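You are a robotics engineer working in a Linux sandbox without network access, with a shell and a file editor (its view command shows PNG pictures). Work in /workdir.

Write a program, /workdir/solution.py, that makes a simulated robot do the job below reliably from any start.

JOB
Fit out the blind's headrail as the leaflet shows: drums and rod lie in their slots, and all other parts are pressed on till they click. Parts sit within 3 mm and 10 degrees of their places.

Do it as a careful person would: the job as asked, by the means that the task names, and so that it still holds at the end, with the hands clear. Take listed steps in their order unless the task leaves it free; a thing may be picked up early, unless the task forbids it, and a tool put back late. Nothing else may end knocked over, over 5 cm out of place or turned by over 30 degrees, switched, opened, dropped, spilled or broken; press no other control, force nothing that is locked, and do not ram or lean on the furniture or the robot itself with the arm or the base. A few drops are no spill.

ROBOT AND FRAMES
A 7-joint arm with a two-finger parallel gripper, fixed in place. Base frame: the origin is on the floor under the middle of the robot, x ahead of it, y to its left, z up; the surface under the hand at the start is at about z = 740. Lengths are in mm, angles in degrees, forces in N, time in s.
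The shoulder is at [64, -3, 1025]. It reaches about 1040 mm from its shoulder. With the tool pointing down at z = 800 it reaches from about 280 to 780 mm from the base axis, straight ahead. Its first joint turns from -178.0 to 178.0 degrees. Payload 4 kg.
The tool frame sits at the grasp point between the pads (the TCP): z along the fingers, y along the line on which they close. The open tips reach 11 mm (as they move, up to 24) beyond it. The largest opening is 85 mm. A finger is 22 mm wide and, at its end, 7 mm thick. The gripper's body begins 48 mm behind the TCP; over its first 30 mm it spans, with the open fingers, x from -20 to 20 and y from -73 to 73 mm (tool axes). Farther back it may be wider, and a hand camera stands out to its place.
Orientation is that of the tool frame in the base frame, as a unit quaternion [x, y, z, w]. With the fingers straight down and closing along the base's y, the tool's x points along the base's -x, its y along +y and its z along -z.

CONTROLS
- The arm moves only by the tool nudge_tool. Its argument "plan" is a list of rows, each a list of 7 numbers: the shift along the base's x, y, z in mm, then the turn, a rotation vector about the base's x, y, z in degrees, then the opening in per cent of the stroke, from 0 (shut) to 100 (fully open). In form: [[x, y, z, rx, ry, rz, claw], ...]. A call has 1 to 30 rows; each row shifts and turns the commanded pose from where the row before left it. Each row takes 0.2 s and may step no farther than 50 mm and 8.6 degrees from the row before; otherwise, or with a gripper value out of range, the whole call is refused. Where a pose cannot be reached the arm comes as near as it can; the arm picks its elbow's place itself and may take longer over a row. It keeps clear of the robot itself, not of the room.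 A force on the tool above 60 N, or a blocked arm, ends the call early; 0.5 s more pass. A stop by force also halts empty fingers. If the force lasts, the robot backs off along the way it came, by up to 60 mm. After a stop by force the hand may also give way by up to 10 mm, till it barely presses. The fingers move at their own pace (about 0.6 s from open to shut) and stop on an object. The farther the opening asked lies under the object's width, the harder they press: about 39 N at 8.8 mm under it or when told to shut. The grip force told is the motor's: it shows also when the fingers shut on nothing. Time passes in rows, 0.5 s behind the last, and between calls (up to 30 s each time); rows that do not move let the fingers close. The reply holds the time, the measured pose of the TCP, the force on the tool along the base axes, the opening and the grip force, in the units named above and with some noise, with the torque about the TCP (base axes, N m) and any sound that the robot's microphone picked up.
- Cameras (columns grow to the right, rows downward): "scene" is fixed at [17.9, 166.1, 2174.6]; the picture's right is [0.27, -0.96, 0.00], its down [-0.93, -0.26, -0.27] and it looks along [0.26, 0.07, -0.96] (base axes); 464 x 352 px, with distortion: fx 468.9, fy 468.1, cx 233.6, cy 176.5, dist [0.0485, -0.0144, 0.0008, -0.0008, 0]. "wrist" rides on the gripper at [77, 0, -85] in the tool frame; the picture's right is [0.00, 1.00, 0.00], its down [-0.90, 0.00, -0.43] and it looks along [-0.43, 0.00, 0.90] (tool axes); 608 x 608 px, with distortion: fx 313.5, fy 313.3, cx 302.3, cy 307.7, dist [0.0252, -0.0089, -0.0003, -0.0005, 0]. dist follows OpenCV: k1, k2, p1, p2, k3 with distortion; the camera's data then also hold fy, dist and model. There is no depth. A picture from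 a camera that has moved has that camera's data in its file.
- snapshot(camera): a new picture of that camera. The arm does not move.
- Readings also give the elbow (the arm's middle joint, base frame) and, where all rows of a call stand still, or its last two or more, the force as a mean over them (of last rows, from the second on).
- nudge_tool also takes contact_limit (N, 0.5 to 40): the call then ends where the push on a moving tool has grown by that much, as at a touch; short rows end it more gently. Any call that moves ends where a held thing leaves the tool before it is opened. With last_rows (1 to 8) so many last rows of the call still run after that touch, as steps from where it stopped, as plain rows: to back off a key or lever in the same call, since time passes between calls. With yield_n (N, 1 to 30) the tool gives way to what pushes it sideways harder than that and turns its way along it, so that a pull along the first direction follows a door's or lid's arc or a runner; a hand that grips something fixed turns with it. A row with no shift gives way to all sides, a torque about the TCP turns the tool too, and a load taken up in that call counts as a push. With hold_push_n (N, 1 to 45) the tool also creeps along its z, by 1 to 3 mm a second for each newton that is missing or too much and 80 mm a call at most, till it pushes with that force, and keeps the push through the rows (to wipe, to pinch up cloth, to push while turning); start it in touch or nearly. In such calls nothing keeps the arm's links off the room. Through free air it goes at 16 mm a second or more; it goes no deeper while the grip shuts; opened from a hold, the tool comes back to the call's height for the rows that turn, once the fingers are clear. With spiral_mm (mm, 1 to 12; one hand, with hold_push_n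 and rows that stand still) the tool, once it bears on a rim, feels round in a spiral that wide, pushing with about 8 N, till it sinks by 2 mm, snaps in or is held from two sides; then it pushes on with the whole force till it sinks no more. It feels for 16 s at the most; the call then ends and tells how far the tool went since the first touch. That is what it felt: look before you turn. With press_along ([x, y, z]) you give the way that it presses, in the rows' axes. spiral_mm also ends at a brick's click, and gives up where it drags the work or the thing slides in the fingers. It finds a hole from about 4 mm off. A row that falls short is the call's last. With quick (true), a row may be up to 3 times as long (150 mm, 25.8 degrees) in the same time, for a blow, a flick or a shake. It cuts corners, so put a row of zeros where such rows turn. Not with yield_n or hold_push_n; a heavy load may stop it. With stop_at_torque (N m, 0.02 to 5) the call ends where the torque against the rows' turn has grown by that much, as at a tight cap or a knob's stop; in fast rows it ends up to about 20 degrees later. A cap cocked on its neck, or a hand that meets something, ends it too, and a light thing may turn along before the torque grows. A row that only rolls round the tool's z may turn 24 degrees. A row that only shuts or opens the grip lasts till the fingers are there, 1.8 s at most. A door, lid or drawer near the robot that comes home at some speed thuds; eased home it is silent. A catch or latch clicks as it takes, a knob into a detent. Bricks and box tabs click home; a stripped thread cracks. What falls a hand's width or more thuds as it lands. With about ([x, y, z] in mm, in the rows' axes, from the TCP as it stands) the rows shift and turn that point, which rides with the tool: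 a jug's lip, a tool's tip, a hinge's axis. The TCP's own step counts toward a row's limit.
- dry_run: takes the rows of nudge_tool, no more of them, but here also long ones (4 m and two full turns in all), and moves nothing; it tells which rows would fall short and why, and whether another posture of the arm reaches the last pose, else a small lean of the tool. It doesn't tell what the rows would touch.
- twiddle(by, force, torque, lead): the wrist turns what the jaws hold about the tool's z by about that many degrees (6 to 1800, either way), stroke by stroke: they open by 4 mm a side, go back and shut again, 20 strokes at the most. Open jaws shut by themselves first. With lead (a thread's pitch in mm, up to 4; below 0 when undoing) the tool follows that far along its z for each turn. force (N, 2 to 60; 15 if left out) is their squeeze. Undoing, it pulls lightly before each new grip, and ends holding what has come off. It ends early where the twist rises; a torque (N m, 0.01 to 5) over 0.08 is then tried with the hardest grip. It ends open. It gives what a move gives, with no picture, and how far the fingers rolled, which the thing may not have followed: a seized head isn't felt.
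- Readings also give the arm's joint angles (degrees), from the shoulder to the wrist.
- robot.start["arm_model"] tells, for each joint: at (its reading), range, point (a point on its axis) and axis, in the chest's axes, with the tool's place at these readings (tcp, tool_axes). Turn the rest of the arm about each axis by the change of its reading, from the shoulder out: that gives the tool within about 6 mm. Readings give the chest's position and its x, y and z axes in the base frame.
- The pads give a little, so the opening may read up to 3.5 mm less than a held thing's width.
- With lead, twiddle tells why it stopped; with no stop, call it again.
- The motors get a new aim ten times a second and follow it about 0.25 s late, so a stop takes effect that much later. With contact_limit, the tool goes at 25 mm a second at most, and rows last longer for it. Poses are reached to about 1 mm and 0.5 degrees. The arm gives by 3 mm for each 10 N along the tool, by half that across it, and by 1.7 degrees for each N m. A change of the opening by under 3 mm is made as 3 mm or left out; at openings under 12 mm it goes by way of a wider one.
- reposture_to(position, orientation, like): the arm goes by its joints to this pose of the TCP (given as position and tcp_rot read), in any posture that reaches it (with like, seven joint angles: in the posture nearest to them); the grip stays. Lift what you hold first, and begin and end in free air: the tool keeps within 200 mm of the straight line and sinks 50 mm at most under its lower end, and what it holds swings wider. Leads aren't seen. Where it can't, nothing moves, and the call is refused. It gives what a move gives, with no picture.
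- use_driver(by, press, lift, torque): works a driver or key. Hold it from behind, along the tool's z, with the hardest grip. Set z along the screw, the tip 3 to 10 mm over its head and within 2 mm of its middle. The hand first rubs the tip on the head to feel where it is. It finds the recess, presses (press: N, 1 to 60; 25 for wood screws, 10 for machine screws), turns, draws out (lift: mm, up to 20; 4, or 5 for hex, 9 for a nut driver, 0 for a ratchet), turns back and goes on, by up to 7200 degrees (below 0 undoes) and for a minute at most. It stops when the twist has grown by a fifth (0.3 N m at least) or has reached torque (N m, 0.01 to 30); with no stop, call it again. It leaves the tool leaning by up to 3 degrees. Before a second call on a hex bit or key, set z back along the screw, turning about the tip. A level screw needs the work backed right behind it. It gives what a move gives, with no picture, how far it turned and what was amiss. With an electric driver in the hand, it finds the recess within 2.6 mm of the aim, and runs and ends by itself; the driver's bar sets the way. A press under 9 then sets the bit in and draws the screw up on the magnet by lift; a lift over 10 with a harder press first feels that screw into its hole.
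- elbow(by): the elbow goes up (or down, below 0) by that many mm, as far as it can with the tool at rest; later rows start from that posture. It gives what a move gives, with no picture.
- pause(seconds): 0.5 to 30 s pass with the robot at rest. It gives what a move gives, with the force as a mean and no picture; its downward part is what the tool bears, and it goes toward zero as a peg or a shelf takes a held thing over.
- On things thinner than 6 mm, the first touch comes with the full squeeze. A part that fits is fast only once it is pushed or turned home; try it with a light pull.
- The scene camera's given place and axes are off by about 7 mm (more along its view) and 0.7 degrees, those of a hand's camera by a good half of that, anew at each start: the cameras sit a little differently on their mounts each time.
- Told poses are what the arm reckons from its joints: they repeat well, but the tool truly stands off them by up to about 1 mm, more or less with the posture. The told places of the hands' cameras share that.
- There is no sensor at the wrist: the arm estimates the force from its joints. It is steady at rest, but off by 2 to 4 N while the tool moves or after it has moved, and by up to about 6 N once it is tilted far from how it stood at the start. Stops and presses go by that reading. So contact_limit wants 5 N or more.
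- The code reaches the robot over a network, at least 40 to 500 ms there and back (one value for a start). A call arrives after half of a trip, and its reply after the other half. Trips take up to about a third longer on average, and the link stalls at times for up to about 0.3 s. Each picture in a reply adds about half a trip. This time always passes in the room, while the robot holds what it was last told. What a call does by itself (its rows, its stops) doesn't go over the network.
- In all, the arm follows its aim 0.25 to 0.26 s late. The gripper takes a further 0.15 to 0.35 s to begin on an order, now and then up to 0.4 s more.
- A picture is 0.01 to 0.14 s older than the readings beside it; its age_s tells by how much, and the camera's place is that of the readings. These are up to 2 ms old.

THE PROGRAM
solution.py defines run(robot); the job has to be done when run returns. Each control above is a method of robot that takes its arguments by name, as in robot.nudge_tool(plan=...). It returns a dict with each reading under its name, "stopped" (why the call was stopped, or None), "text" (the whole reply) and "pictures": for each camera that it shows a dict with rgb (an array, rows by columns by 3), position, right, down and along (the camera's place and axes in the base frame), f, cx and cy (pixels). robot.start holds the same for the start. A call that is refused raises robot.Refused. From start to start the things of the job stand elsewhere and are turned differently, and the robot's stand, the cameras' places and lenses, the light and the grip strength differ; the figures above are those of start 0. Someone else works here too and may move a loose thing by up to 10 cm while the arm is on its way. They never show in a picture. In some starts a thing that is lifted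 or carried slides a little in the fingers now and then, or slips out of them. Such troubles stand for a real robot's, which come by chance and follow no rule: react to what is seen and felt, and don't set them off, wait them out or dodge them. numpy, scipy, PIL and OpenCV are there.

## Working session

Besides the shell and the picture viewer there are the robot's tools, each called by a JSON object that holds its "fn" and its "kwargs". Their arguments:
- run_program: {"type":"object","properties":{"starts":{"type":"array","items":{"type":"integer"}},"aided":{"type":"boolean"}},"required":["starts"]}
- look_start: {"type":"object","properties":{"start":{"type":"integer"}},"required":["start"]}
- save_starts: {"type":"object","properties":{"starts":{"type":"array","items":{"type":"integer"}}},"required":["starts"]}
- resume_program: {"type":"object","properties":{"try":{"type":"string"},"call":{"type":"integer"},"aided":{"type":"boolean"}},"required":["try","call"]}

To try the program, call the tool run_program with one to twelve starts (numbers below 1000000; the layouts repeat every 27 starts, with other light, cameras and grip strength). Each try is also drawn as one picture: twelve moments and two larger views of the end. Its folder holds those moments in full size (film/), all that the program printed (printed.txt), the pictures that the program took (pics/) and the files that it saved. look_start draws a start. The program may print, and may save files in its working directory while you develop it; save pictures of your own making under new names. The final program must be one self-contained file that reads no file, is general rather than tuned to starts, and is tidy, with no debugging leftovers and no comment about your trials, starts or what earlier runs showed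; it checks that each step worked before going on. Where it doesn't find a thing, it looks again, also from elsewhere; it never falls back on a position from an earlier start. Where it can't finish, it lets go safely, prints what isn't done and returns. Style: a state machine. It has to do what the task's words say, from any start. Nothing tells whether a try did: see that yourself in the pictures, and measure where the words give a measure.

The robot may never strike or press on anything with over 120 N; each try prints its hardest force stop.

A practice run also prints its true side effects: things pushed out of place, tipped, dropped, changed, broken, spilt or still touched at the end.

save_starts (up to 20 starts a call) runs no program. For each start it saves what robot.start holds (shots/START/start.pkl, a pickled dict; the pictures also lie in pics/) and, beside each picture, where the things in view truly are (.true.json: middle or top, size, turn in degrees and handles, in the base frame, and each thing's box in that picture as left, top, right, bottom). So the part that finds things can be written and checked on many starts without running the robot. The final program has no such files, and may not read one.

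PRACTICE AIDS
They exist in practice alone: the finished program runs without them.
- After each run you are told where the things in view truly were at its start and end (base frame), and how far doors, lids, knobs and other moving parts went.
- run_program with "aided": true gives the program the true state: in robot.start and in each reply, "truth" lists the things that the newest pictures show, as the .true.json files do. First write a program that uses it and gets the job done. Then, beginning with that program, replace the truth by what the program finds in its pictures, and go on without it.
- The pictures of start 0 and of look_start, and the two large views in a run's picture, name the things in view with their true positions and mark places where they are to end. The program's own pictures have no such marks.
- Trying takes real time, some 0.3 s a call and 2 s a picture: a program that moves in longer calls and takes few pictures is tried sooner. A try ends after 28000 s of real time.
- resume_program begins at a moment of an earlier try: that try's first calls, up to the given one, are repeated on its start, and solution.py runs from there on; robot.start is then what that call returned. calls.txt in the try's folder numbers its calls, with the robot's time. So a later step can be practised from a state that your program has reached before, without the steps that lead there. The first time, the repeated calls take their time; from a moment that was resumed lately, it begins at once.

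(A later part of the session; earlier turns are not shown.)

{"fn": "run_program", "kwargs": {"starts": [116,122,117,131,113,112], "aided": true}}

```text
start 116: the program ran to its end; ended at 537 s after 178 calls; force stops 0; side effects: none; picture: runs/037_start116/film.png
truly, at the start (base frame, mm): ladder drum middle [603.0, 37.0, 753.0], turned -26.0 degrees; ladder drum middle [544.0, -22.0, 753.0], turned -62.0 degrees; ladder drum middle [663.0, 201.0, 753.0], turned -51.0 degrees; tilt rod middle [553.0, 369.0, 759.0], turned -45.0 degrees; drum cradle middle [478.0, 209.0, 755.0], turned 135.0 degrees; drum cradle middle [406.0, 589.0, 755.0], turned 151.0 degrees; drum cradle middle [454.0, 123.0, 755.0], turned 169.0 degrees; tilt gear middle [176.0, 636.0, 755.0], turned -10.0 degrees; cord lock middle [826.0, 271.0, 756.0], turned 69.0 degrees; drum clip middle [25.0, 484.0, 752.0], turned -111.0 degrees; drum clip middle [145.0, 362.0, 752.0], turned -37.0 degrees; drum clip middle [108.0, 496.0, 752.0], turned -21.0 degrees; end brace middle [275.0, 400.0, 747.0], turned -11.0 degrees; end brace middle [225.0, 233.0, 747.0], turned -42.0 degrees; valance hook middle [722.0, 34.0, 750.0], turned 122.0 degrees; valance hook middle [839.0, 35.0, 750.0], turned -174.0 degrees
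truly, at the end (base frame, mm): ladder drum middle [603.0, 37.0, 753.0], turned -26.0 degrees; ladder drum middle [544.0, -22.0, 753.0], turned -62.0 degrees; ladder drum middle [663.0, 201.0, 753.0], turned -51.0 degrees; tilt rod middle [504.0, 311.0, 769.0], turned -45.0 degrees; drum cradle middle [478.0, 209.0, 755.0], turned 135.0 degrees; drum cradle middle [406.0, 589.0, 755.0], turned 151.0 degrees; drum cradle middle [454.0, 123.0, 755.0], turned 169.0 degrees; tilt gear middle [176.0, 636.0, 755.0], turned -10.0 degrees; cord lock middle [826.0, 271.0, 756.0], turned 69.0 degrees; drum clip middle [145.0, 362.0, 752.0], turned -37.0 degrees; end brace middle [275.0, 400.0, 747.0], turned -11.0 degrees; end brace middle [225.0, 233.0, 747.0], turned -42.0 degrees; valance hook middle [722.0, 34.0, 750.0], turned 122.0 degrees; valance hook middle [839.0, 35.0, 750.0], turned -174.0 degrees; valance hook middle [464.0, 39.0, 750.0], turned 174.0 degrees; leaflet middle [661.0, 480.0, 873.0], turned -48.0 degrees
DROP ROD 32
left 17 troubles 14 cpu 179 MB 457

start 122: the program ran to its end; ended at 200 s after 95 calls; force stops 0; side effects: none; picture: runs/037_start122/film.png
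truly, at the start (base frame, mm): ladder drum middle [420.0, 191.0, 753.0], turned -46.0 degrees; ladder drum middle [543.0, 169.0, 753.0], turned -15.0 degrees; ladder drum middle [562.0, 75.0, 753.0], turned -180.0 degrees; tilt rod middle [518.0, 475.0, 759.0], turned -45.0 degrees; drum cradle middle [151.0, 583.0, 755.0], turned -70.0 degrees; drum cradle middle [215.0, 697.0, 755.0], turned -36.0 degrees; drum cradle middle [475.0, 450.0, 755.0], turned 107.0 degrees; tilt gear middle [211.0, 525.0, 755.0], turned -172.0 degrees; cord lock middle [772.0, 177.0, 756.0], turned -152.0 degrees; drum clip middle [267.0, 632.0, 752.0], turned -132.0 degrees; drum clip middle [348.0, 381.0, 752.0], turned 131.0 degrees; drum clip middle [232.0, 785.0, 752.0], turned -154.0 degrees; end brace middle [394.0, 297.0, 747.0], turned 122.0 degrees; end brace middle [194.0, 403.0, 747.0], turned 134.0 degrees; valance hook middle [849.0, 328.0, 750.0], turned -85.0 degrees; valance hook middle [359.0, 237.0, 750.0], turned -42.0 degrees
truly, at the end (base frame, mm): ladder drum middle [420.0, 191.0, 753.0], turned -46.0 degrees; ladder drum middle [543.0, 169.0, 753.0], turned -15.0 degrees; ladder drum middle [562.0, 75.0, 753.0], turned -180.0 degrees; tilt rod middle [518.0, 475.0, 772.0], turned -45.0 degrees; drum cradle middle [151.0, 583.0, 755.0], turned -70.0 degrees; drum cradle middle [215.0, 697.0, 755.0], turned -36.0 degrees; drum cradle middle [493.0, 467.0, 755.0], turned 107.0 degrees; tilt gear middle [211.0, 525.0, 755.0], turned -172.0 degrees; drum clip middle [267.0, 632.0, 752.0], turned -132.0 degrees; drum clip middle [348.0, 381.0, 752.0], turned 131.0 degrees; drum clip middle [232.0, 785.0, 752.0], turned -154.0 degrees; end brace middle [394.0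, 297.0, 747.0], turned 122.0 degrees; end brace middle [194.0, 403.0, 747.0], turned 134.0 degrees; valance hook middle [359.0, 237.0, 750.0], turned -42.0 degrees; valance hook middle [610.0, 37.0, 750.0], turned -150.0 degrees; leaflet middle [619.0, 690.0, 873.0], turned -56.0 degrees
DROP ROD 44
ROD IN HAND OVER SEAT
left 17 troubles 2 cpu 48 MB 457

start 117: the program ran to its end; ended at 549 s after 172 calls; force stops 0; side effects: none; picture: runs/037_start117/film.png
truly, at the start (base frame, mm): ladder drum middle [518.0, 122.0, 753.0], turned -125.0 degrees; ladder drum middle [391.0, 142.0, 753.0], turned 168.0 degrees; ladder drum middle [468.0, 199.0, 753.0], turned -165.0 degrees; tilt rod middle [553.0, 369.0, 759.0], turned -45.0 degrees; drum cradle middle [288.0, 257.0, 755.0], turned 141.0 degrees; drum cradle middle [162.0, 339.0, 755.0], turned 123.0 degrees; drum cradle middle [202.0, 479.0, 755.0], turned -91.0 degrees; tilt gear middle [340.0, 536.0, 755.0], turned 112.0 degrees; cord lock middle [450.0, 54.0, 756.0], turned 147.0 degrees; drum clip middle [207.0, 649.0, 752.0], turned -61.0 degrees; drum clip middle [349.0, 237.0, 752.0], turned -168.0 degrees; drum clip middle [521.0, 663.0, 752.0], turned 101.0 degrees; end brace middle [113.0, 449.0, 747.0], turned 55.0 degrees; end brace middle [234.0, 316.0, 747.0], turned -148.0 degrees; valance hook middle [410.0, 259.0, 750.0], turned -86.0 degrees; valance hook middle [890.0, 90.0, 750.0], turned -48.0 degrees
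truly, at the end (base frame, mm): ladder drum middle [518.0, 122.0, 753.0], turned -125.0 degrees; ladder drum middle [391.0, 142.0, 753.0], turned 168.0 degrees; ladder drum middle [468.0, 199.0, 753.0], turned -165.0 degrees; tilt rod middle [503.0, 313.0, 769.0], turned -45.0 degrees; drum cradle middle [288.0, 257.0, 755.0], turned 141.0 degrees; drum cradle middle [162.0, 339.0, 755.0], turned 123.0 degrees; drum cradle middle [202.0, 479.0, 755.0], turned -91.0 degrees; tilt gear middle [340.0, 536.0, 755.0], turned 112.0 degrees; cord lock middle [450.0, 54.0, 756.0], turned 147.0 degrees; drum clip middle [207.0, 649.0, 752.0], turned -61.0 degrees; drum clip middle [349.0, 237.0, 752.0], turned -168.0 degrees; drum clip middle [521.0, 663.0, 752.0], turned 101.0 degrees; end brace middle [113.0, 449.0, 747.0], turned 55.0 degrees; end brace middle [234.0, 316.0, 747.0], turned -148.0 degrees; valance hook middle [410.0, 259.0, 750.0], turned -86.0 degrees; valance hook middle [890.0, 90.0, 750.0], turned -48.0 degrees
DROP ROD 32
left 17 troubles 14 cpu 183 MB 457

start 131: the program ran to its end; ended at 542 s after 176 calls; force stops 0; side effects: none; picture: runs/037_start131/film.png
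truly, at the start (base frame, mm): ladder drum middle [290.0, -78.0, 753.0], turned -6.0 degrees; ladder drum middle [552.0, -60.0, 753.0], turned 152.0 degrees; ladder drum middle [378.0, -244.0, 753.0], turned -39.0 degrees; tilt rod middle [602.0, -130.0, 759.0], turned -90.0 degrees; drum cradle middle [413.0, -91.0, 755.0], turned 120.0 degrees; drum cradle middle [444.0, 123.0, 755.0], turned -179.0 degrees; drum cradle middle [572.0, 239.0, 755.0], turned -13.0 degrees; tilt gear middle [364.0, 100.0, 755.0], turned -179.0 degrees; cord lock middle [373.0, -325.0, 756.0], turned 142.0 degrees; drum clip middle [702.0, 103.0, 752.0], turned 151.0 degrees; drum clip middle [737.0, 186.0, 752.0], turned 163.0 degrees; drum clip middle [608.0, 134.0, 752.0], turned -91.0 degrees; end brace middle [493.0, 238.0, 747.0], turned -46.0 degrees; end brace middle [318.0, 222.0, 747.0], turned 155.0 degrees; valance hook middle [428.0, -533.0, 750.0], turned 110.0 degrees; valance hook middle [457.0, -450.0, 750.0], turned -173.0 degrees
truly, at the end (base frame, mm): ladder drum middle [290.0, -78.0, 753.0], turned -6.0 degrees; ladder drum middle [552.0, -60.0, 753.0], turned 152.0 degrees; ladder drum middle [378.0, -244.0, 753.0], turned -39.0 degrees; tilt rod middle [527.0, -120.0, 769.0], turned -90.0 degrees; drum cradle middle [413.0, -91.0, 755.0], turned 120.0 degrees; drum cradle middle [444.0, 123.0, 755.0], turned -179.0 degrees; drum cradle middle [572.0, 239.0, 755.0], turned -13.0 degrees; tilt gear middle [364.0, 100.0, 755.0], turned -179.0 degrees; cord lock middle [373.0, -325.0, 756.0], turned 142.0 degrees; drum clip middle [608.0, 134.0, 752.0], turned -91.0 degrees; end brace middle [493.0, 238.0, 747.0], turned -46.0 degrees; end brace middle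 [318.0, 222.0, 747.0], turned 155.0 degrees; valance hook middle [428.0, -533.0, 750.0], turned 110.0 degrees; valance hook middle [457.0, -450.0, 750.0], turned -173.0 degrees; valance hook middle [543.0, -422.0, 750.0], turned 46.0 degrees; leaflet middle [822.0, -224.0, 873.0], turned -93.0 degrees
DROP ROD 35
left 17 troubles 14 cpu 165 MB 457

start 113: the program ran to its end; ended at 568 s after 172 calls; force stops 0; side effects: none; picture: runs/037_start113/film.png
truly, at the start (base frame, mm): ladder drum middle [369.0, 25.0, 753.0], turned 87.0 degrees; ladder drum middle [333.0, -128.0, 753.0], turned 153.0 degrees; ladder drum middle [442.0, 42.0, 753.0], turned 169.0 degrees; tilt rod middle [602.0, 220.0, 759.0], turned -90.0 degrees; drum cradle middle [375.0, 432.0, 755.0], turned 166.0 degrees; drum cradle middle [423.0, 252.0, 755.0], turned 5.0 degrees; drum cradle middle [518.0, 642.0, 755.0], turned 80.0 degrees; tilt gear middle [542.0, 518.0, 755.0], turned -159.0 degrees; cord lock middle [572.0, -130.0, 756.0], turned -147.0 degrees; drum clip middle [298.0, 388.0, 752.0], turned -142.0 degrees; drum clip middle [759.0, 527.0, 752.0], turned -62.0 degrees; drum clip middle [420.0, 526.0, 752.0], turned -49.0 degrees; end brace middle [346.0, 148.0, 747.0], turned -44.0 degrees; end brace middle [404.0, -71.0, 747.0], turned -76.0 degrees; valance hook middle [528.0, -225.0, 750.0], turned 40.0 degrees
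truly, at the end (base frame, mm): ladder drum middle [369.0, 25.0, 753.0], turned 87.0 degrees; ladder drum middle [333.0, -128.0, 753.0], turned 153.0 degrees; ladder drum middle [442.0, 42.0, 753.0], turned 169.0 degrees; tilt rod middle [526.0, 235.0, 769.0], turned -90.0 degrees; drum cradle middle [375.0, 432.0, 755.0], turned 166.0 degrees; drum cradle middle [423.0, 252.0, 755.0], turned 5.0 degrees; drum cradle middle [518.0, 642.0, 755.0], turned 80.0 degrees; tilt gear middle [542.0, 518.0, 755.0], turned -159.0 degrees; drum clip middle [298.0, 388.0, 752.0], turned -142.0 degrees; drum clip middle [759.0, 527.0, 752.0], turned -62.0 degrees; drum clip middle [420.0, 526.0, 752.0], turned -49.0 degrees; end brace middle [346.0, 148.0, 747.0], turned -44.0 degrees; end brace middle [404.0, -71.0, 747.0], turned -76.0 degrees; leaflet middle [828.0, 217.0, 873.0], turned -80.0 degrees
DROP ROD 32
left 17 troubles 14 cpu 168 MB 457

start 112: the program ran to its end; ended at 292 s after 111 calls; force stops 0; side effects: none; picture: runs/037_start112/film.png
truly, at the start (base frame, mm): ladder drum middle [411.0, -26.0, 753.0], turned 39.0 degrees; ladder drum middle [293.0, -196.0, 753.0], turned -160.0 degrees; ladder drum middle [707.0, -421.0, 753.0], turned -168.0 degrees; tilt rod middle [602.0, -80.0, 759.0], turned -90.0 degrees; drum cradle middle [538.0, 251.0, 755.0], turned 10.0 degrees; drum cradle middle [340.0, 216.0, 755.0], turned -78.0 degrees; drum cradle middle [414.0, -136.0, 755.0], turned -154.0 degrees; tilt gear middle [416.0, 271.0, 755.0], turned 21.0 degrees; cord lock middle [602.0, -344.0, 756.0], turned -86.0 degrees; drum clip middle [729.0, 209.0, 752.0], turned 55.0 degrees; drum clip middle [639.0, 355.0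, 752.0], turned -3.0 degrees; drum clip middle [306.0, 61.0, 752.0], turned 119.0 degrees; end brace middle [417.0, 112.0, 747.0], turned -103.0 degrees; end brace middle [333.0, -92.0, 747.0], turned 8.0 degrees; valance hook middle [505.0, -448.0, 750.0], turned -134.0 degrees; valance hook middle [416.0, -453.0, 750.0], turned -14.0 degrees
truly, at the end (base frame, mm): ladder drum middle [411.0, -26.0, 753.0], turned 39.0 degrees; ladder drum middle [293.0, -196.0, 753.0], turned -160.0 degrees; ladder drum middle [707.0, -421.0, 753.0], turned -168.0 degrees; tilt rod middle [603.0, -80.0, 759.0], turned -90.0 degrees; drum cradle middle [538.0, 251.0, 755.0], turned 10.0 degrees; drum cradle middle [340.0, 216.0, 755.0], turned -78.0 degrees; drum cradle middle [414.0, -136.0, 755.0], turned -154.0 degrees; tilt gear middle [416.0, 271.0, 755.0], turned 21.0 degrees; cord lock middle [602.0, -344.0, 756.0], turned -86.0 degrees; drum clip middle [639.0, 355.0, 752.0], turned -3.0 degrees; drum clip middle [306.0, 61.0, 752.0], turned 119.0 degrees; end brace middle [417.0, 112.0, 747.0], turned -103.0 degrees; end brace middle [333.0, -92.0, 747.0], turned 8.0 degrees; valance hook middle [505.0, -448.0, 750.0], turned -134.0 degrees; valance hook middle [416.0, -453.0, 750.0], turned -14.0 degrees; valance hook middle [421.0, -397.0, 750.0], turned -167.0 degrees
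DROP ROD 37
ROD IN HAND OVER SEAT
left 17 troubles 4 cpu 73 MB 457
```

```bash
cd /workdir && for s in 116 131; do echo == $s; sed -n '/DROP ROD/,$p' runs/037_start$s/log.txt | head -90; done
```

```text
== 116
DROP ROD 32
    37 [-49.3 -55.9 0.0 -0.0 -0.2 -0.1] c0 -> [502.6 313.3 866.4] F[-1.0 1.2 0.3] o6.1 
    38 [0.5 -0.3 -38.8 -0.1 0.0 -0.1] c0 -> [504.7 312.3 827.6] F[-0.1 1.5 1.9] o6.1 
    39 [0.0 0.0 0.0 0.0 0.0 0.0] c13 -> [504.5 312.4 827.7] F[-0.1 1.6 2.4] o10.9 
    40 [0.0 0.0 0.0 0.0 0.0 0.0] c13 -> [504.5 312.4 827.6] F[-0.1 1.6 2.8] o10.9 
    41 [0.0 0.0 20.0 0.0 0.0 0.0] c13 -> [503.9 312.4 848.1] F[1.0 -0.2 3.3] o10.9 
    42 [0.0 0.0 0.0 0.0 0.0 0.0] c0 -> [503.9 312.3 848.1] F[1.0 -0.2 3.4] o0.0 
tilt rod: it slipped out of the fingers
RECOVER t=102 tilt rod (-12.5, 0, 36.5)
    43 [0.0 0.0 0.0 0.0 0.0 0.0] c0 -> [503.9 312.3 848.1] F[1.0 -0.1 3.4] o0.0 
    44 [-10.8 -5.6 288.0 -0.0 0.1 80.9] c0 -> [493.4 306.9 1135.2] F[-0.6 1.3 1.2] o0.0 
    pic 13
    46 [-43.1 -38.4 -158.1 -0.1 0.3 9.4] c0 -> [449.4 269.1 976.7] F[-1.1 2.1 1.5] o0.0 
    pic 14
CHOOSE t=111 tilt rod (-12.5, 0, 36.5)
EXAMINE t=111 tilt rod (-12.5, 0, 36.5)
    48 [0.6 -0.4 0.3 0.3 -0.1 -0.1] c0 -> [450.7 268.8 977.1] F[-0.1 2.0 1.0] o0.0 
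    pic 15
CHOOSE t=113 tilt rod (-12.5, 0, 36.5)
APPROACH t=113 tilt rod (-12.5, 0, 36.5)
  plan seat axis [0.0 -1.0 0.0] lean 0>0 tip [0.0 0.0 -1.5] w5.9 slack 16 flat edges 0.78 path 5
  cpu 7
DRAG t=113 tilt rod (-12.5, 0, 36.5)
    50 [0.0 0.0 0.0 0.0 0.0 0.0] c0 -> [450.7 268.9 977.1] F[-0.1 1.9 1.0] o0.0 
    51 [45.5 38.0 -92.9 -3.3 -10.7 -124.2] c0 -> [497.7 306.4 884.3] F[-1.3 3.0 1.4] o0.0 
    52 [20.4 17.0 -41.7 -5.7 1.7 -55.7] c0 -> [518.0 322.6 843.3] F[-1.2 2.4 0.8] o0.0 
    53 [-1.7 1.0 -43.5 0.1 0.4 -0.2] c0 -> [516.2 324.1 798.8] F[-0.7 1.1 1.1] o0.0 
    54 [0.0 -0.2 -11.7 0.0 -0.1 -0.1] c0 -> [516.7 324.2 791.9] F[0.4 3.6 1.7] o0.0 stopped in row 8: the force on the tool changed by as much as was asked; the commanded pos
    55 [0.0 0.0 -1.5 0.0 0.0 0.0] c0 -> [516.7 324.4 791.9] F[-0.1 3.6 3.5] o0.0 
    56 [17.7 17.7 0.0 0.0 0.0 0.0] c0 -> [533.8 341.2 790.5] F[0.7 2.7 1.7] o0.0 
tilt rod: the hand cannot get round it
RECOVER t=141 tilt rod (-12.5, 0, 36.5)
    57 [0.0 0.0 48.2 0.0 0.0 0.0] c0 -> [534.3 342.0 839.0] F[-0.9 2.7 0.8] o0.0 
CHOOSE t=142 tilt rod (-12.5, 0, 36.5)
EXAMINE t=142 tilt rod (-12.5, 0, 36.5)
    58 [-58.0 -50.6 95.4 10.8 3.3 124.4] c0 -> [475.7 293.0 934.1] F[0.0 2.3 2.2] o0.0 
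    59 [-26.0 -22.7 42.8 -1.7 5.7 55.8] c0 -> [449.4 270.8 977.5] F[-0.6 0.9 -0.9] o0.0 
    pic 16
CHOOSE t=152 tilt rod (-12.5, 0, 36.5)
APPROACH t=152 tilt rod (-12.5, 0, 36.5)
  plan seat axis [0.0 -1.0 0.0] lean 0>0 tip [0.0 0.0 -1.5] w5.9 slack 16 flat edges 0.82 path 5
  cpu 10
DRAG t=152 tilt rod (-12.5, 0, 36.5)
    61 [0.0 0.0 0.0 0.0 0.0 0.0] c0 -> [449.5 270.6 977.3] F[-0.6 0.8 -0.9] o0.0 
    62 [66.6 52.5 -135.0 -0.0 18.1 89.7] c0 -> [516.7 323.1 842.7] F[0.4 2.4 1.7] o0.0 
    63 [-0.7 0.2 -42.6 0.2 -0.0 0.3] c0 -> [516.2 323.6 799.5] F[0.2 1.4 1.0] o0.0 
    64 [-0.1 -0.1 -11.8 0.1 -0.1 -0.1] c0 -> [516.4 323.1 787.8] F[0.6 2.1 1.3] o0.0 
    65 [0.0 0.0 -1.5 0.0 0.0 0.0] c0 -> [516.5 323.1 786.8] F[1.5 1.8 1.1] o0.0 
    66 [17.7 17.7 0.0 0.0 0.0 0.0] c0 -> [533.7 340.8 785.9] F[1.0 1.0 0.9] o0.0 
tilt rod: the hand cannot get round it
RECOVER t=177 tilt rod (-12.5, 0, 36.5)
    67 [0.0 0.0 52.2 0.0 0.0 0.0] c0 -> [533.8 340.8 839.3] F[0.1 1.5 0.1] o0.0 
CHOOSE t=178 tilt rod (-12.5, 0, 36.5)
EXAMINE t=178 tilt rod (-12.5, 0, 36.5)
    68 [-83.6 -72.3 138.3 -0.1 -17.8 -90.2] c0 -> [450.7 268.5 976.1] F[-1.7 3.0 1.3] o0.0 
    pic 17
CHOOSE t=182 tilt rod (-12.5, 0, 36.5)
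APPROACH t=182 tilt rod (-12.5, 0, 36.5)
  plan seat axis [0.0 -1.0 0.0] lean 0>0 tip [0.0 0.0 -1.5] w5.9 slack 16 flat edges 0.80 path 5
  cpu 9
DRAG t=182 tilt rod (-12.5, 0, 36.5)
    70 [0.0 0.0 0.0 0.0 0.0 0.0] c0 -> [450.8 268.5 975.9] F[-1.6 3.0 1.2] o0.0 
    71 [65.4 54.2 -133.6 -0.2 18.2 90.0] c0 -> [516.4 323.1 843.1] F[0.5 1.9 -0.2] o0.0 
    72 [-0.3 -0.4 -43.0 0.5 0.0 -0.0] c0 -> [515.9 322.6 799.9] F[1.8 4.0 0.3] o0.0 
    73 [0.1 0.0 -11.9 0.0 -0.0 0.0] c0 -> [515.6 322.6 788.3] F[-0.2 2.1 2.3] o0.0 
    74 [0.0 0.0 -1.5 0.0 0.0 0.0] c0 -> [516.0 322.7 786.4] F[0.0 3.4 3.3] o0.0 
    75 [17.7 17.7 0.0 0.0 0.0 0.0] c0 -> [532.9 339.6 786.1] F[0.9 2.1 1.3] o0.0 
tilt rod: the hand cannot get round it
RECOVER t=207 tilt rod (-12.5, 0, 36.5)
    76 [0.0 0.0 52.1 0.0 0.0 0.0] c0 -> [533.3 339.6 838.5] F[0.5 2.9 0.4] o0.0 
CHOOSE t=209 tilt rod (-12.5, 0, 36.5)
EXAMINE t=209 tilt rod (-12.5, 0, 36.5)
    77 [-83.0 -71.4 138.6 0.0 -18.1 -89.9] c0 -> [449.9 267.9 978.0] F[-2.3 1.3 2.0] o0.0 
    pic 18
CHOOSE t=213 tilt rod (-12.5, 0, 36.5)
APPROACH t=213 tilt rod (-12.5, 0, 36.5)
  plan seat axis [0.0 -1.0 0.0] lean 2>0 tip [0.0 0.0 -1.5] w5.9 slack 16 flat edges 0.79 path 5
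  cpu 10
DRAG t=213 tilt rod (-12.5, 0, 36.5)
    79 [0.0 0.0 0.0 0.0 0.0 0.0] c0 -> [450.1 267.9 977.8] F[-2.3 1.1 1.9] o0.0 
    80 [63.8 56.3 -134.0 -0.2 18.2 90.1] c0 -> [513.8 324.3 843.3] F[1.3 0.6 -0.4] o0.0 
    81 [-0.1 -0.1 -38.1 -0.0 -0.0 -0.1] c0 -> [514.0 323.7 805.1] F[-0.6 3.6 0.1] o0.0 
    82 [-0.1 0.2 -12.0 -0.0 0.0 0.0] c0 -> [513.9 323.7 793.6] F[-1.6 2.8 0.6] o0.0 
    83 [0.0 0.0 -1.5 0.0 0.0 0.0] c0 -> [514.2 323.7 792.2] F[0.5 3.2 0.3] o0.0 
    84 [17.7 17.7 0.0 0.0 0.0 0.0] c0 -> [531.4 341.4 792.1] F[0.4 2.3 0.9] o0.0 
tilt rod: the hand cannot get round it
RECOVER t=237 tilt rod (-12.5, 0, 36.5)
    85 [0.0 0.0 46.5 0.0 0.0 0.0] c0 -> [530.9 341.5 838.7] F[-1.0 2.4 1.1] o0.0 
CHOOSE t=238 tilt rod (-12.5, 0, 36.5)
EXAMINE t=238 tilt rod (-12.5, 0, 36.5)
== 131
DROP ROD 35
    37 [-72.0 9.4 0.0 -0.1 0.2 -0.1] c0 -> [529.3 -117.8 867.3] F[-0.7 1.1 -0.1] o6.0 
    38 [0.2 0.1 -39.7 -0.1 0.2 -0.1] c0 -> [530.0 -118.0 826.6] F[1.0 1.0 -0.6] o6.0 
    39 [0.0 0.0 0.0 0.0 0.0 0.0] c13 -> [529.7 -117.9 827.0] F[1.3 1.1 0.0] o10.8 
    40 [0.0 0.0 0.0 0.0 0.0 0.0] c13 -> [529.7 -117.9 826.9] F[1.3 1.2 0.4] o10.8 
    41 [0.0 0.0 20.0 0.0 0.0 0.0] c13 -> [529.6 -118.1 847.0] F[1.4 -1.4 -0.3] o10.8 
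    42 [0.0 0.0 0.0 0.0 0.0 0.0] c0 -> [529.8 -118.1 846.9] F[1.3 -1.3 -0.3] o0.0 
tilt rod: it slipped out of the fingers
RECOVER t=116 tilt rod (-12.5, 0, 36.5)
    43 [0.0 0.0 0.0 0.0 0.0 0.0] c0 -> [529.8 -118.1 846.9] F[1.3 -1.3 -0.3] o0.0 
    44 [-9.6 -3.3 285.8 0.3 -0.1 76.4] c0 -> [521.0 -121.7 1133.7] F[0.1 -0.8 -0.6] o0.0 
    pic 13
CHOOSE t=122 tilt rod (-12.5, 0, 36.5)
EXAMINE t=122 tilt rod (-12.5, 0, 36.5)
    46 [-60.4 -10.3 -159.7 -0.2 -0.1 13.9] c0 -> [460.1 -131.7 973.4] F[-0.9 -1.0 1.6] o0.0 
    pic 14
CHOOSE t=125 tilt rod (-12.5, 0, 36.5)
APPROACH t=125 tilt rod (-12.5, 0, 36.5)
  plan seat axis [0.0 1.0 0.0] lean 0>0 tip [2.0 0.0 -1.5] w5.9 slack 16 flat edges 0.84 path 5
  cpu 6
DRAG t=125 tilt rod (-12.5, 0, 36.5)
    48 [0.0 0.0 0.0 0.0 0.0 0.0] c0 -> [460.3 -131.7 973.7] F[-1.1 -0.9 1.6] o0.0 
    49 [58.6 7.8 -91.2 -10.0 -5.3 -124.1] c0 -> [518.5 -123.4 883.6] F[-1.4 -0.6 -0.4] o0.0 
    50 [26.3 3.5 -40.9 -2.9 5.3 -55.7] c0 -> [543.7 -119.6 843.1] F[-0.4 -0.2 -0.4] o0.0 
    51 [1.4 -0.9 -43.4 -0.0 -0.2 -0.3] c0 -> [545.5 -119.9 800.1] F[-1.3 1.4 0.6] o0.0 
    52 [-0.1 -0.2 -12.1 0.0 -0.1 0.1] c0 -> [546.1 -120.3 792.2] F[-1.4 0.5 0.8] o0.0 stopped in row 9: the force on the tool changed by as much as was asked; the commanded pos
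    53 [0.0 0.0 -1.5 0.0 0.0 0.0] c0 -> [545.1 -120.1 792.2] F[-1.2 0.3 3.3] o0.0 
    54 [25.0 0.0 0.0 0.0 0.0 0.0] c0 -> [570.7 -120.4 790.7] F[-2.5 1.5 0.0] o0.0 
tilt rod: the hand cannot get round it
RECOVER t=153 tilt rod (-12.5, 0, 36.5)
    55 [0.0 0.0 48.0 0.0 0.0 0.0] c0 -> [570.4 -119.8 839.4] F[-2.2 0.0 1.0] o0.0 
CHOOSE t=154 tilt rod (-12.5, 0, 36.5)
EXAMINE t=154 tilt rod (-12.5, 0, 36.5)
    56 [-76.0 -8.2 93.1 10.1 -5.3 124.5] c0 -> [495.2 -128.9 932.4] F[-0.8 -0.2 -1.5] o0.0 
    57 [-34.1 -3.7 41.8 2.8 5.3 55.8] c0 -> [461.6 -132.5 973.9] F[1.6 -1.7 -0.1] o0.0 
    pic 15
CHOOSE t=165 tilt rod (-12.5, 0, 36.5)
APPROACH t=165 tilt rod (-12.5, 0, 36.5)
  plan seat axis [0.0 1.0 0.0] lean 0>0 tip [2.0 0.0 -1.5] w5.9 slack 16 flat edges 0.93 path 5
  cpu 6
DRAG t=165 tilt rod (-12.5, 0, 36.5)
    59 [0.0 0.0 0.0 0.0 0.0 0.0] c0 -> [461.5 -132.4 973.7] F[1.7 -1.8 -0.1] o0.0 
    60 [57.0 8.1 -91.4 10.2 -5.2 124.1] c0 -> [519.5 -122.9 880.1] F[-0.2 -2.0 -0.6] o0.0 
    61 [25.6 3.6 -41.0 2.8 5.4 55.6] c0 -> [545.0 -119.5 839.3] F[-0.7 0.4 0.7] o0.0 
    62 [-0.8 -1.3 -39.6 0.1 0.0 0.1] c0 -> [544.0 -121.7 799.6] F[-0.7 -1.8 -0.1] o0.0 
    63 [0.1 0.3 -12.0 0.0 0.0 0.0] c0 -> [545.1 -121.5 792.5] F[-0.6 -2.3 -0.5] o0.0 stopped in row 8: the force on the tool changed by as much as was asked; the commanded pos
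    64 [0.0 0.0 -1.5 0.0 0.0 0.0] c0 -> [544.4 -121.1 792.7] F[-0.1 -1.9 2.0] o0.0 
    65 [25.0 0.0 0.0 0.0 0.0 0.0] c0 -> [569.7 -121.0 790.7] F[0.7 -0.1 0.4] o0.0 
tilt rod: the hand cannot get round it
RECOVER t=192 tilt rod (-12.5, 0, 36.5)
    66 [0.0 0.0 47.8 0.0 0.0 0.0] c0 -> [570.0 -121.4 839.2] F[-0.8 -0.5 -0.4] o0.0 
CHOOSE t=194 tilt rod (-12.5, 0, 36.5)
EXAMINE t=194 tilt rod (-12.5, 0, 36.5)
    67 [-75.5 -7.4 93.2 -9.9 -5.2 -124.2] c0 -> [493.9 -129.7 931.9] F[-0.6 -0.2 -0.5] o0.0 
    68 [-33.8 -3.3 41.8 -2.8 5.2 -55.7] c0 -> [460.8 -134.1 973.5] F[0.6 0.8 0.4] o0.0 
    pic 16
CHOOSE t=204 tilt rod (-12.5, 0, 36.5)
APPROACH t=204 tilt rod (-12.5, 0, 36.5)
  plan seat axis [0.0 1.0 0.0] lean 0>0 tip [2.0 0.0 -1.5] w5.9 slack 16 flat edges 0.93 path 5
  cpu 8
DRAG t=204 tilt rod (-12.5, 0, 36.5)
    70 [0.0 0.0 0.0 0.0 0.0 0.0] c0 -> [460.7 -134.1 973.3] F[0.6 0.8 0.4] o0.0 
    71 [57.3 9.4 -91.1 9.7 -5.2 124.0] c0 -> [518.9 -124.7 883.2] F[-0.4 -1.1 0.8] o0.0 
    72 [25.7 4.2 -40.9 2.8 5.1 55.6] c0 -> [544.5 -120.9 842.8] F[0.1 -0.8 0.6] o0.0 
    73 [-0.7 0.5 -43.1 -0.2 0.1 0.1] c0 -> [544.1 -120.4 799.7] F[-0.3 0.2 0.5] o0.0 
    74 [-0.1 -0.0 -12.0 -0.1 0.0 0.0] c0 -> [544.8 -120.4 792.5] F[0.4 -0.8 0.4] o0.0 stopped in row 9: the force on the tool changed by as much as was asked; the commanded pos
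    75 [0.0 0.0 -1.5 0.0 0.0 0.0] c0 -> [544.2 -120.3 792.7] F[0.7 -0.5 2.7] o0.0 
    76 [25.0 0.0 0.0 0.0 0.0 0.0] c0 -> [569.1 -120.5 791.0] F[-1.5 -1.0 2.8] o0.0 
tilt rod: the hand cannot get round it
RECOVER t=234 tilt rod (-12.5, 0, 36.5)
    77 [0.0 0.0 47.6 0.0 0.0 0.0] c0 -> [569.0 -120.9 839.2] F[-0.8 -1.0 1.9] o0.0 
CHOOSE t=236 tilt rod (-12.5, 0, 36.5)
EXAMINE t=236 tilt rod (-12.5, 0, 36.5)
    78 [-75.0 -7.9 93.2 -9.9 -5.3 -124.4] c0 -> [493.7 -129.0 931.9] F[0.5 -1.1 -1.1] o0.0 
    79 [-33.6 -3.5 41.8 -2.8 5.2 -55.8] c0 -> [459.2 -133.3 973.0] F[-2.3 -0.5 1.3] o0.0 
    pic 17
CHOOSE t=246 tilt rod (-12.5, 0, 36.5)
APPROACH t=246 tilt rod (-12.5, 0, 36.5)
  plan seat axis [0.0 1.0 0.0] lean 0>0 tip [2.0 0.0 -1.5] w5.9 slack 16 flat edges 0.79 path 5
  cpu 8
DRAG t=246 tilt rod (-12.5, 0, 36.5)
    81 [0.0 0.0 0.0 0.0 0.0 0.0] c0 -> [459.3 -133.3 972.8] F[-2.4 -0.5 1.4] o0.0 
    82 [83.5 12.9 -129.8 12.7 13.0 89.9] c0 -> [543.3 -120.2 843.8] F[-1.1 -0.6 0.8] o0.0 
    83 [-0.6 -0.2 -43.8 0.2 -0.2 0.0] c0 -> [542.4 -120.3 799.3] F[-0.5 -0.3 -0.6] o0.0 
    84 [0.1 -0.0 -11.8 -0.1 0.0 0.0] c0 -> [543.0 -120.4 793.1] F[-0.5 0.1 -1.3] o0.0 stopped in row 8: the force on the tool changed by as much as was asked; the commanded pos
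    85 [0.0 0.0 -1.5 0.0 0.0 0.0] c0 -> [543.2 -120.5 792.9] F[0.0 -0.2 0.3] o0.0 
    86 [25.0 0.0 0.0 0.0 0.0 0.0] c0 -> [567.4 -120.9 791.5] F[-0.9 0.1 -1.1] o0.0 
tilt rod: the hand cannot get round it
RECOVER t=269 tilt rod (-12.5, 0, 36.5)
    87 [0.0 0.0 46.8 0.0 0.0 0.0] c0 -> [567.6 -120.8 838.5] F[-0.5 -1.6 0.7] o0.0 
```

```bash
cd /workdir && for s in 117 113; do echo == $s; sed -n '/DROP ROD/,$p' runs/037_start$s/log.txt | grep -v "^    " | head -40; done
```

```text
== 117
DROP ROD 32
tilt rod: it slipped out of the fingers
RECOVER t=124 tilt rod (-12.5, 0, 36.5)
CHOOSE t=133 tilt rod (-12.5, 0, 36.5)
EXAMINE t=133 tilt rod (-12.5, 0, 36.5)
CHOOSE t=135 tilt rod (-12.5, 0, 36.5)
APPROACH t=135 tilt rod (-12.5, 0, 36.5)
  plan seat axis [0.0 -1.0 0.0] lean 0>0 tip [0.0 0.0 -1.5] w5.9 slack 16 flat edges 0.75 path 5
  cpu 7
DRAG t=135 tilt rod (-12.5, 0, 36.5)
tilt rod: the hand cannot get round it
RECOVER t=160 tilt rod (-12.5, 0, 36.5)
CHOOSE t=161 tilt rod (-12.5, 0, 36.5)
EXAMINE t=161 tilt rod (-12.5, 0, 36.5)
CHOOSE t=166 tilt rod (-12.5, 0, 36.5)
APPROACH t=166 tilt rod (-12.5, 0, 36.5)
  plan seat axis [0.0 -1.0 0.0] lean 0>0 tip [0.0 0.0 -1.5] w5.9 slack 16 flat edges 0.76 path 5
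  cpu 9
DRAG t=166 tilt rod (-12.5, 0, 36.5)
tilt rod: the hand cannot get round it
RECOVER t=192 tilt rod (-12.5, 0, 36.5)
CHOOSE t=194 tilt rod (-12.5, 0, 36.5)
EXAMINE t=194 tilt rod (-12.5, 0, 36.5)
CHOOSE t=198 tilt rod (-12.5, 0, 36.5)
APPROACH t=198 tilt rod (-12.5, 0, 36.5)
  plan seat axis [0.0 -1.0 0.0] lean 0>0 tip [0.0 0.0 -1.5] w5.9 slack 16 flat edges 0.70 path 5
  cpu 8
DRAG t=198 tilt rod (-12.5, 0, 36.5)
tilt rod: the hand cannot get round it
RECOVER t=222 tilt rod (-12.5, 0, 36.5)
CHOOSE t=224 tilt rod (-12.5, 0, 36.5)
EXAMINE t=224 tilt rod (-12.5, 0, 36.5)
CHOOSE t=229 tilt rod (-12.5, 0, 36.5)
APPROACH t=229 tilt rod (-12.5, 0, 36.5)
  plan seat axis [0.0 -1.0 0.0] lean 0>0 tip [0.0 0.0 -1.5] w5.9 slack 16 flat edges 0.72 path 5
  cpu 8
DRAG t=229 tilt rod (-12.5, 0, 36.5)
tilt rod: the hand cannot get round it
RECOVER t=254 tilt rod (-12.5, 0, 36.5)
CHOOSE t=255 tilt rod (-12.5, 0, 36.5)
== 113
DROP ROD 32
tilt rod: it slipped out of the fingers
RECOVER t=124 tilt rod (-12.5, 0, 36.5)
CHOOSE t=134 tilt rod (-12.5, 0, 36.5)
EXAMINE t=134 tilt rod (-12.5, 0, 36.5)
CHOOSE t=137 tilt rod (-12.5, 0, 36.5)
APPROACH t=137 tilt rod (-12.5, 0, 36.5)
  plan seat axis [0.0 -1.0 0.0] lean 0>0 tip [0.0 0.0 -1.5] w5.9 slack 16 flat edges 0.71 path 5
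  cpu 6
DRAG t=137 tilt rod (-12.5, 0, 36.5)
tilt rod: the hand cannot get round it
RECOVER t=161 tilt rod (-12.5, 0, 36.5)
CHOOSE t=163 tilt rod (-12.5, 0, 36.5)
EXAMINE t=163 tilt rod (-12.5, 0, 36.5)
CHOOSE t=167 tilt rod (-12.5, 0, 36.5)
APPROACH t=167 tilt rod (-12.5, 0, 36.5)
  plan seat axis [0.0 -1.0 0.0] lean 0>0 tip [0.0 0.0 -1.5] w5.9 slack 16 flat edges 0.78 path 5
  cpu 9
DRAG t=167 tilt rod (-12.5, 0, 36.5)
tilt rod: the hand cannot get round it
RECOVER t=194 tilt rod (-12.5, 0, 36.5)
CHOOSE t=196 tilt rod (-12.5, 0, 36.5)
EXAMINE t=196 tilt rod (-12.5, 0, 36.5)
CHOOSE t=201 tilt rod (-12.5, 0, 36.5)
APPROACH t=201 tilt rod (-12.5, 0, 36.5)
  plan seat axis [0.0 -1.0 0.0] lean 0>0 tip [0.0 0.0 -1.5] w5.9 slack 16 flat edges 0.81 path 5
  cpu 8
DRAG t=201 tilt rod (-12.5, 0, 36.5)
tilt rod: the hand cannot get round it
RECOVER t=228 tilt rod (-12.5, 0, 36.5)
CHOOSE t=230 tilt rod (-12.5, 0, 36.5)
EXAMINE t=230 tilt rod (-12.5, 0, 36.5)
CHOOSE t=234 tilt rod (-12.5, 0, 36.5)
APPROACH t=234 tilt rod (-12.5, 0, 36.5)
  plan seat axis [0.0 -1.0 0.0] lean 0>0 tip [0.0 0.0 -1.5] w5.9 slack 16 flat edges 0.81 path 5
  cpu 8
DRAG t=234 tilt rod (-12.5, 0, 36.5)
tilt rod: the hand cannot get round it
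RECOVER t=260 tilt rod (-12.5, 0, 36.5)
CHOOSE t=262 tilt rod (-12.5, 0, 36.5)
```

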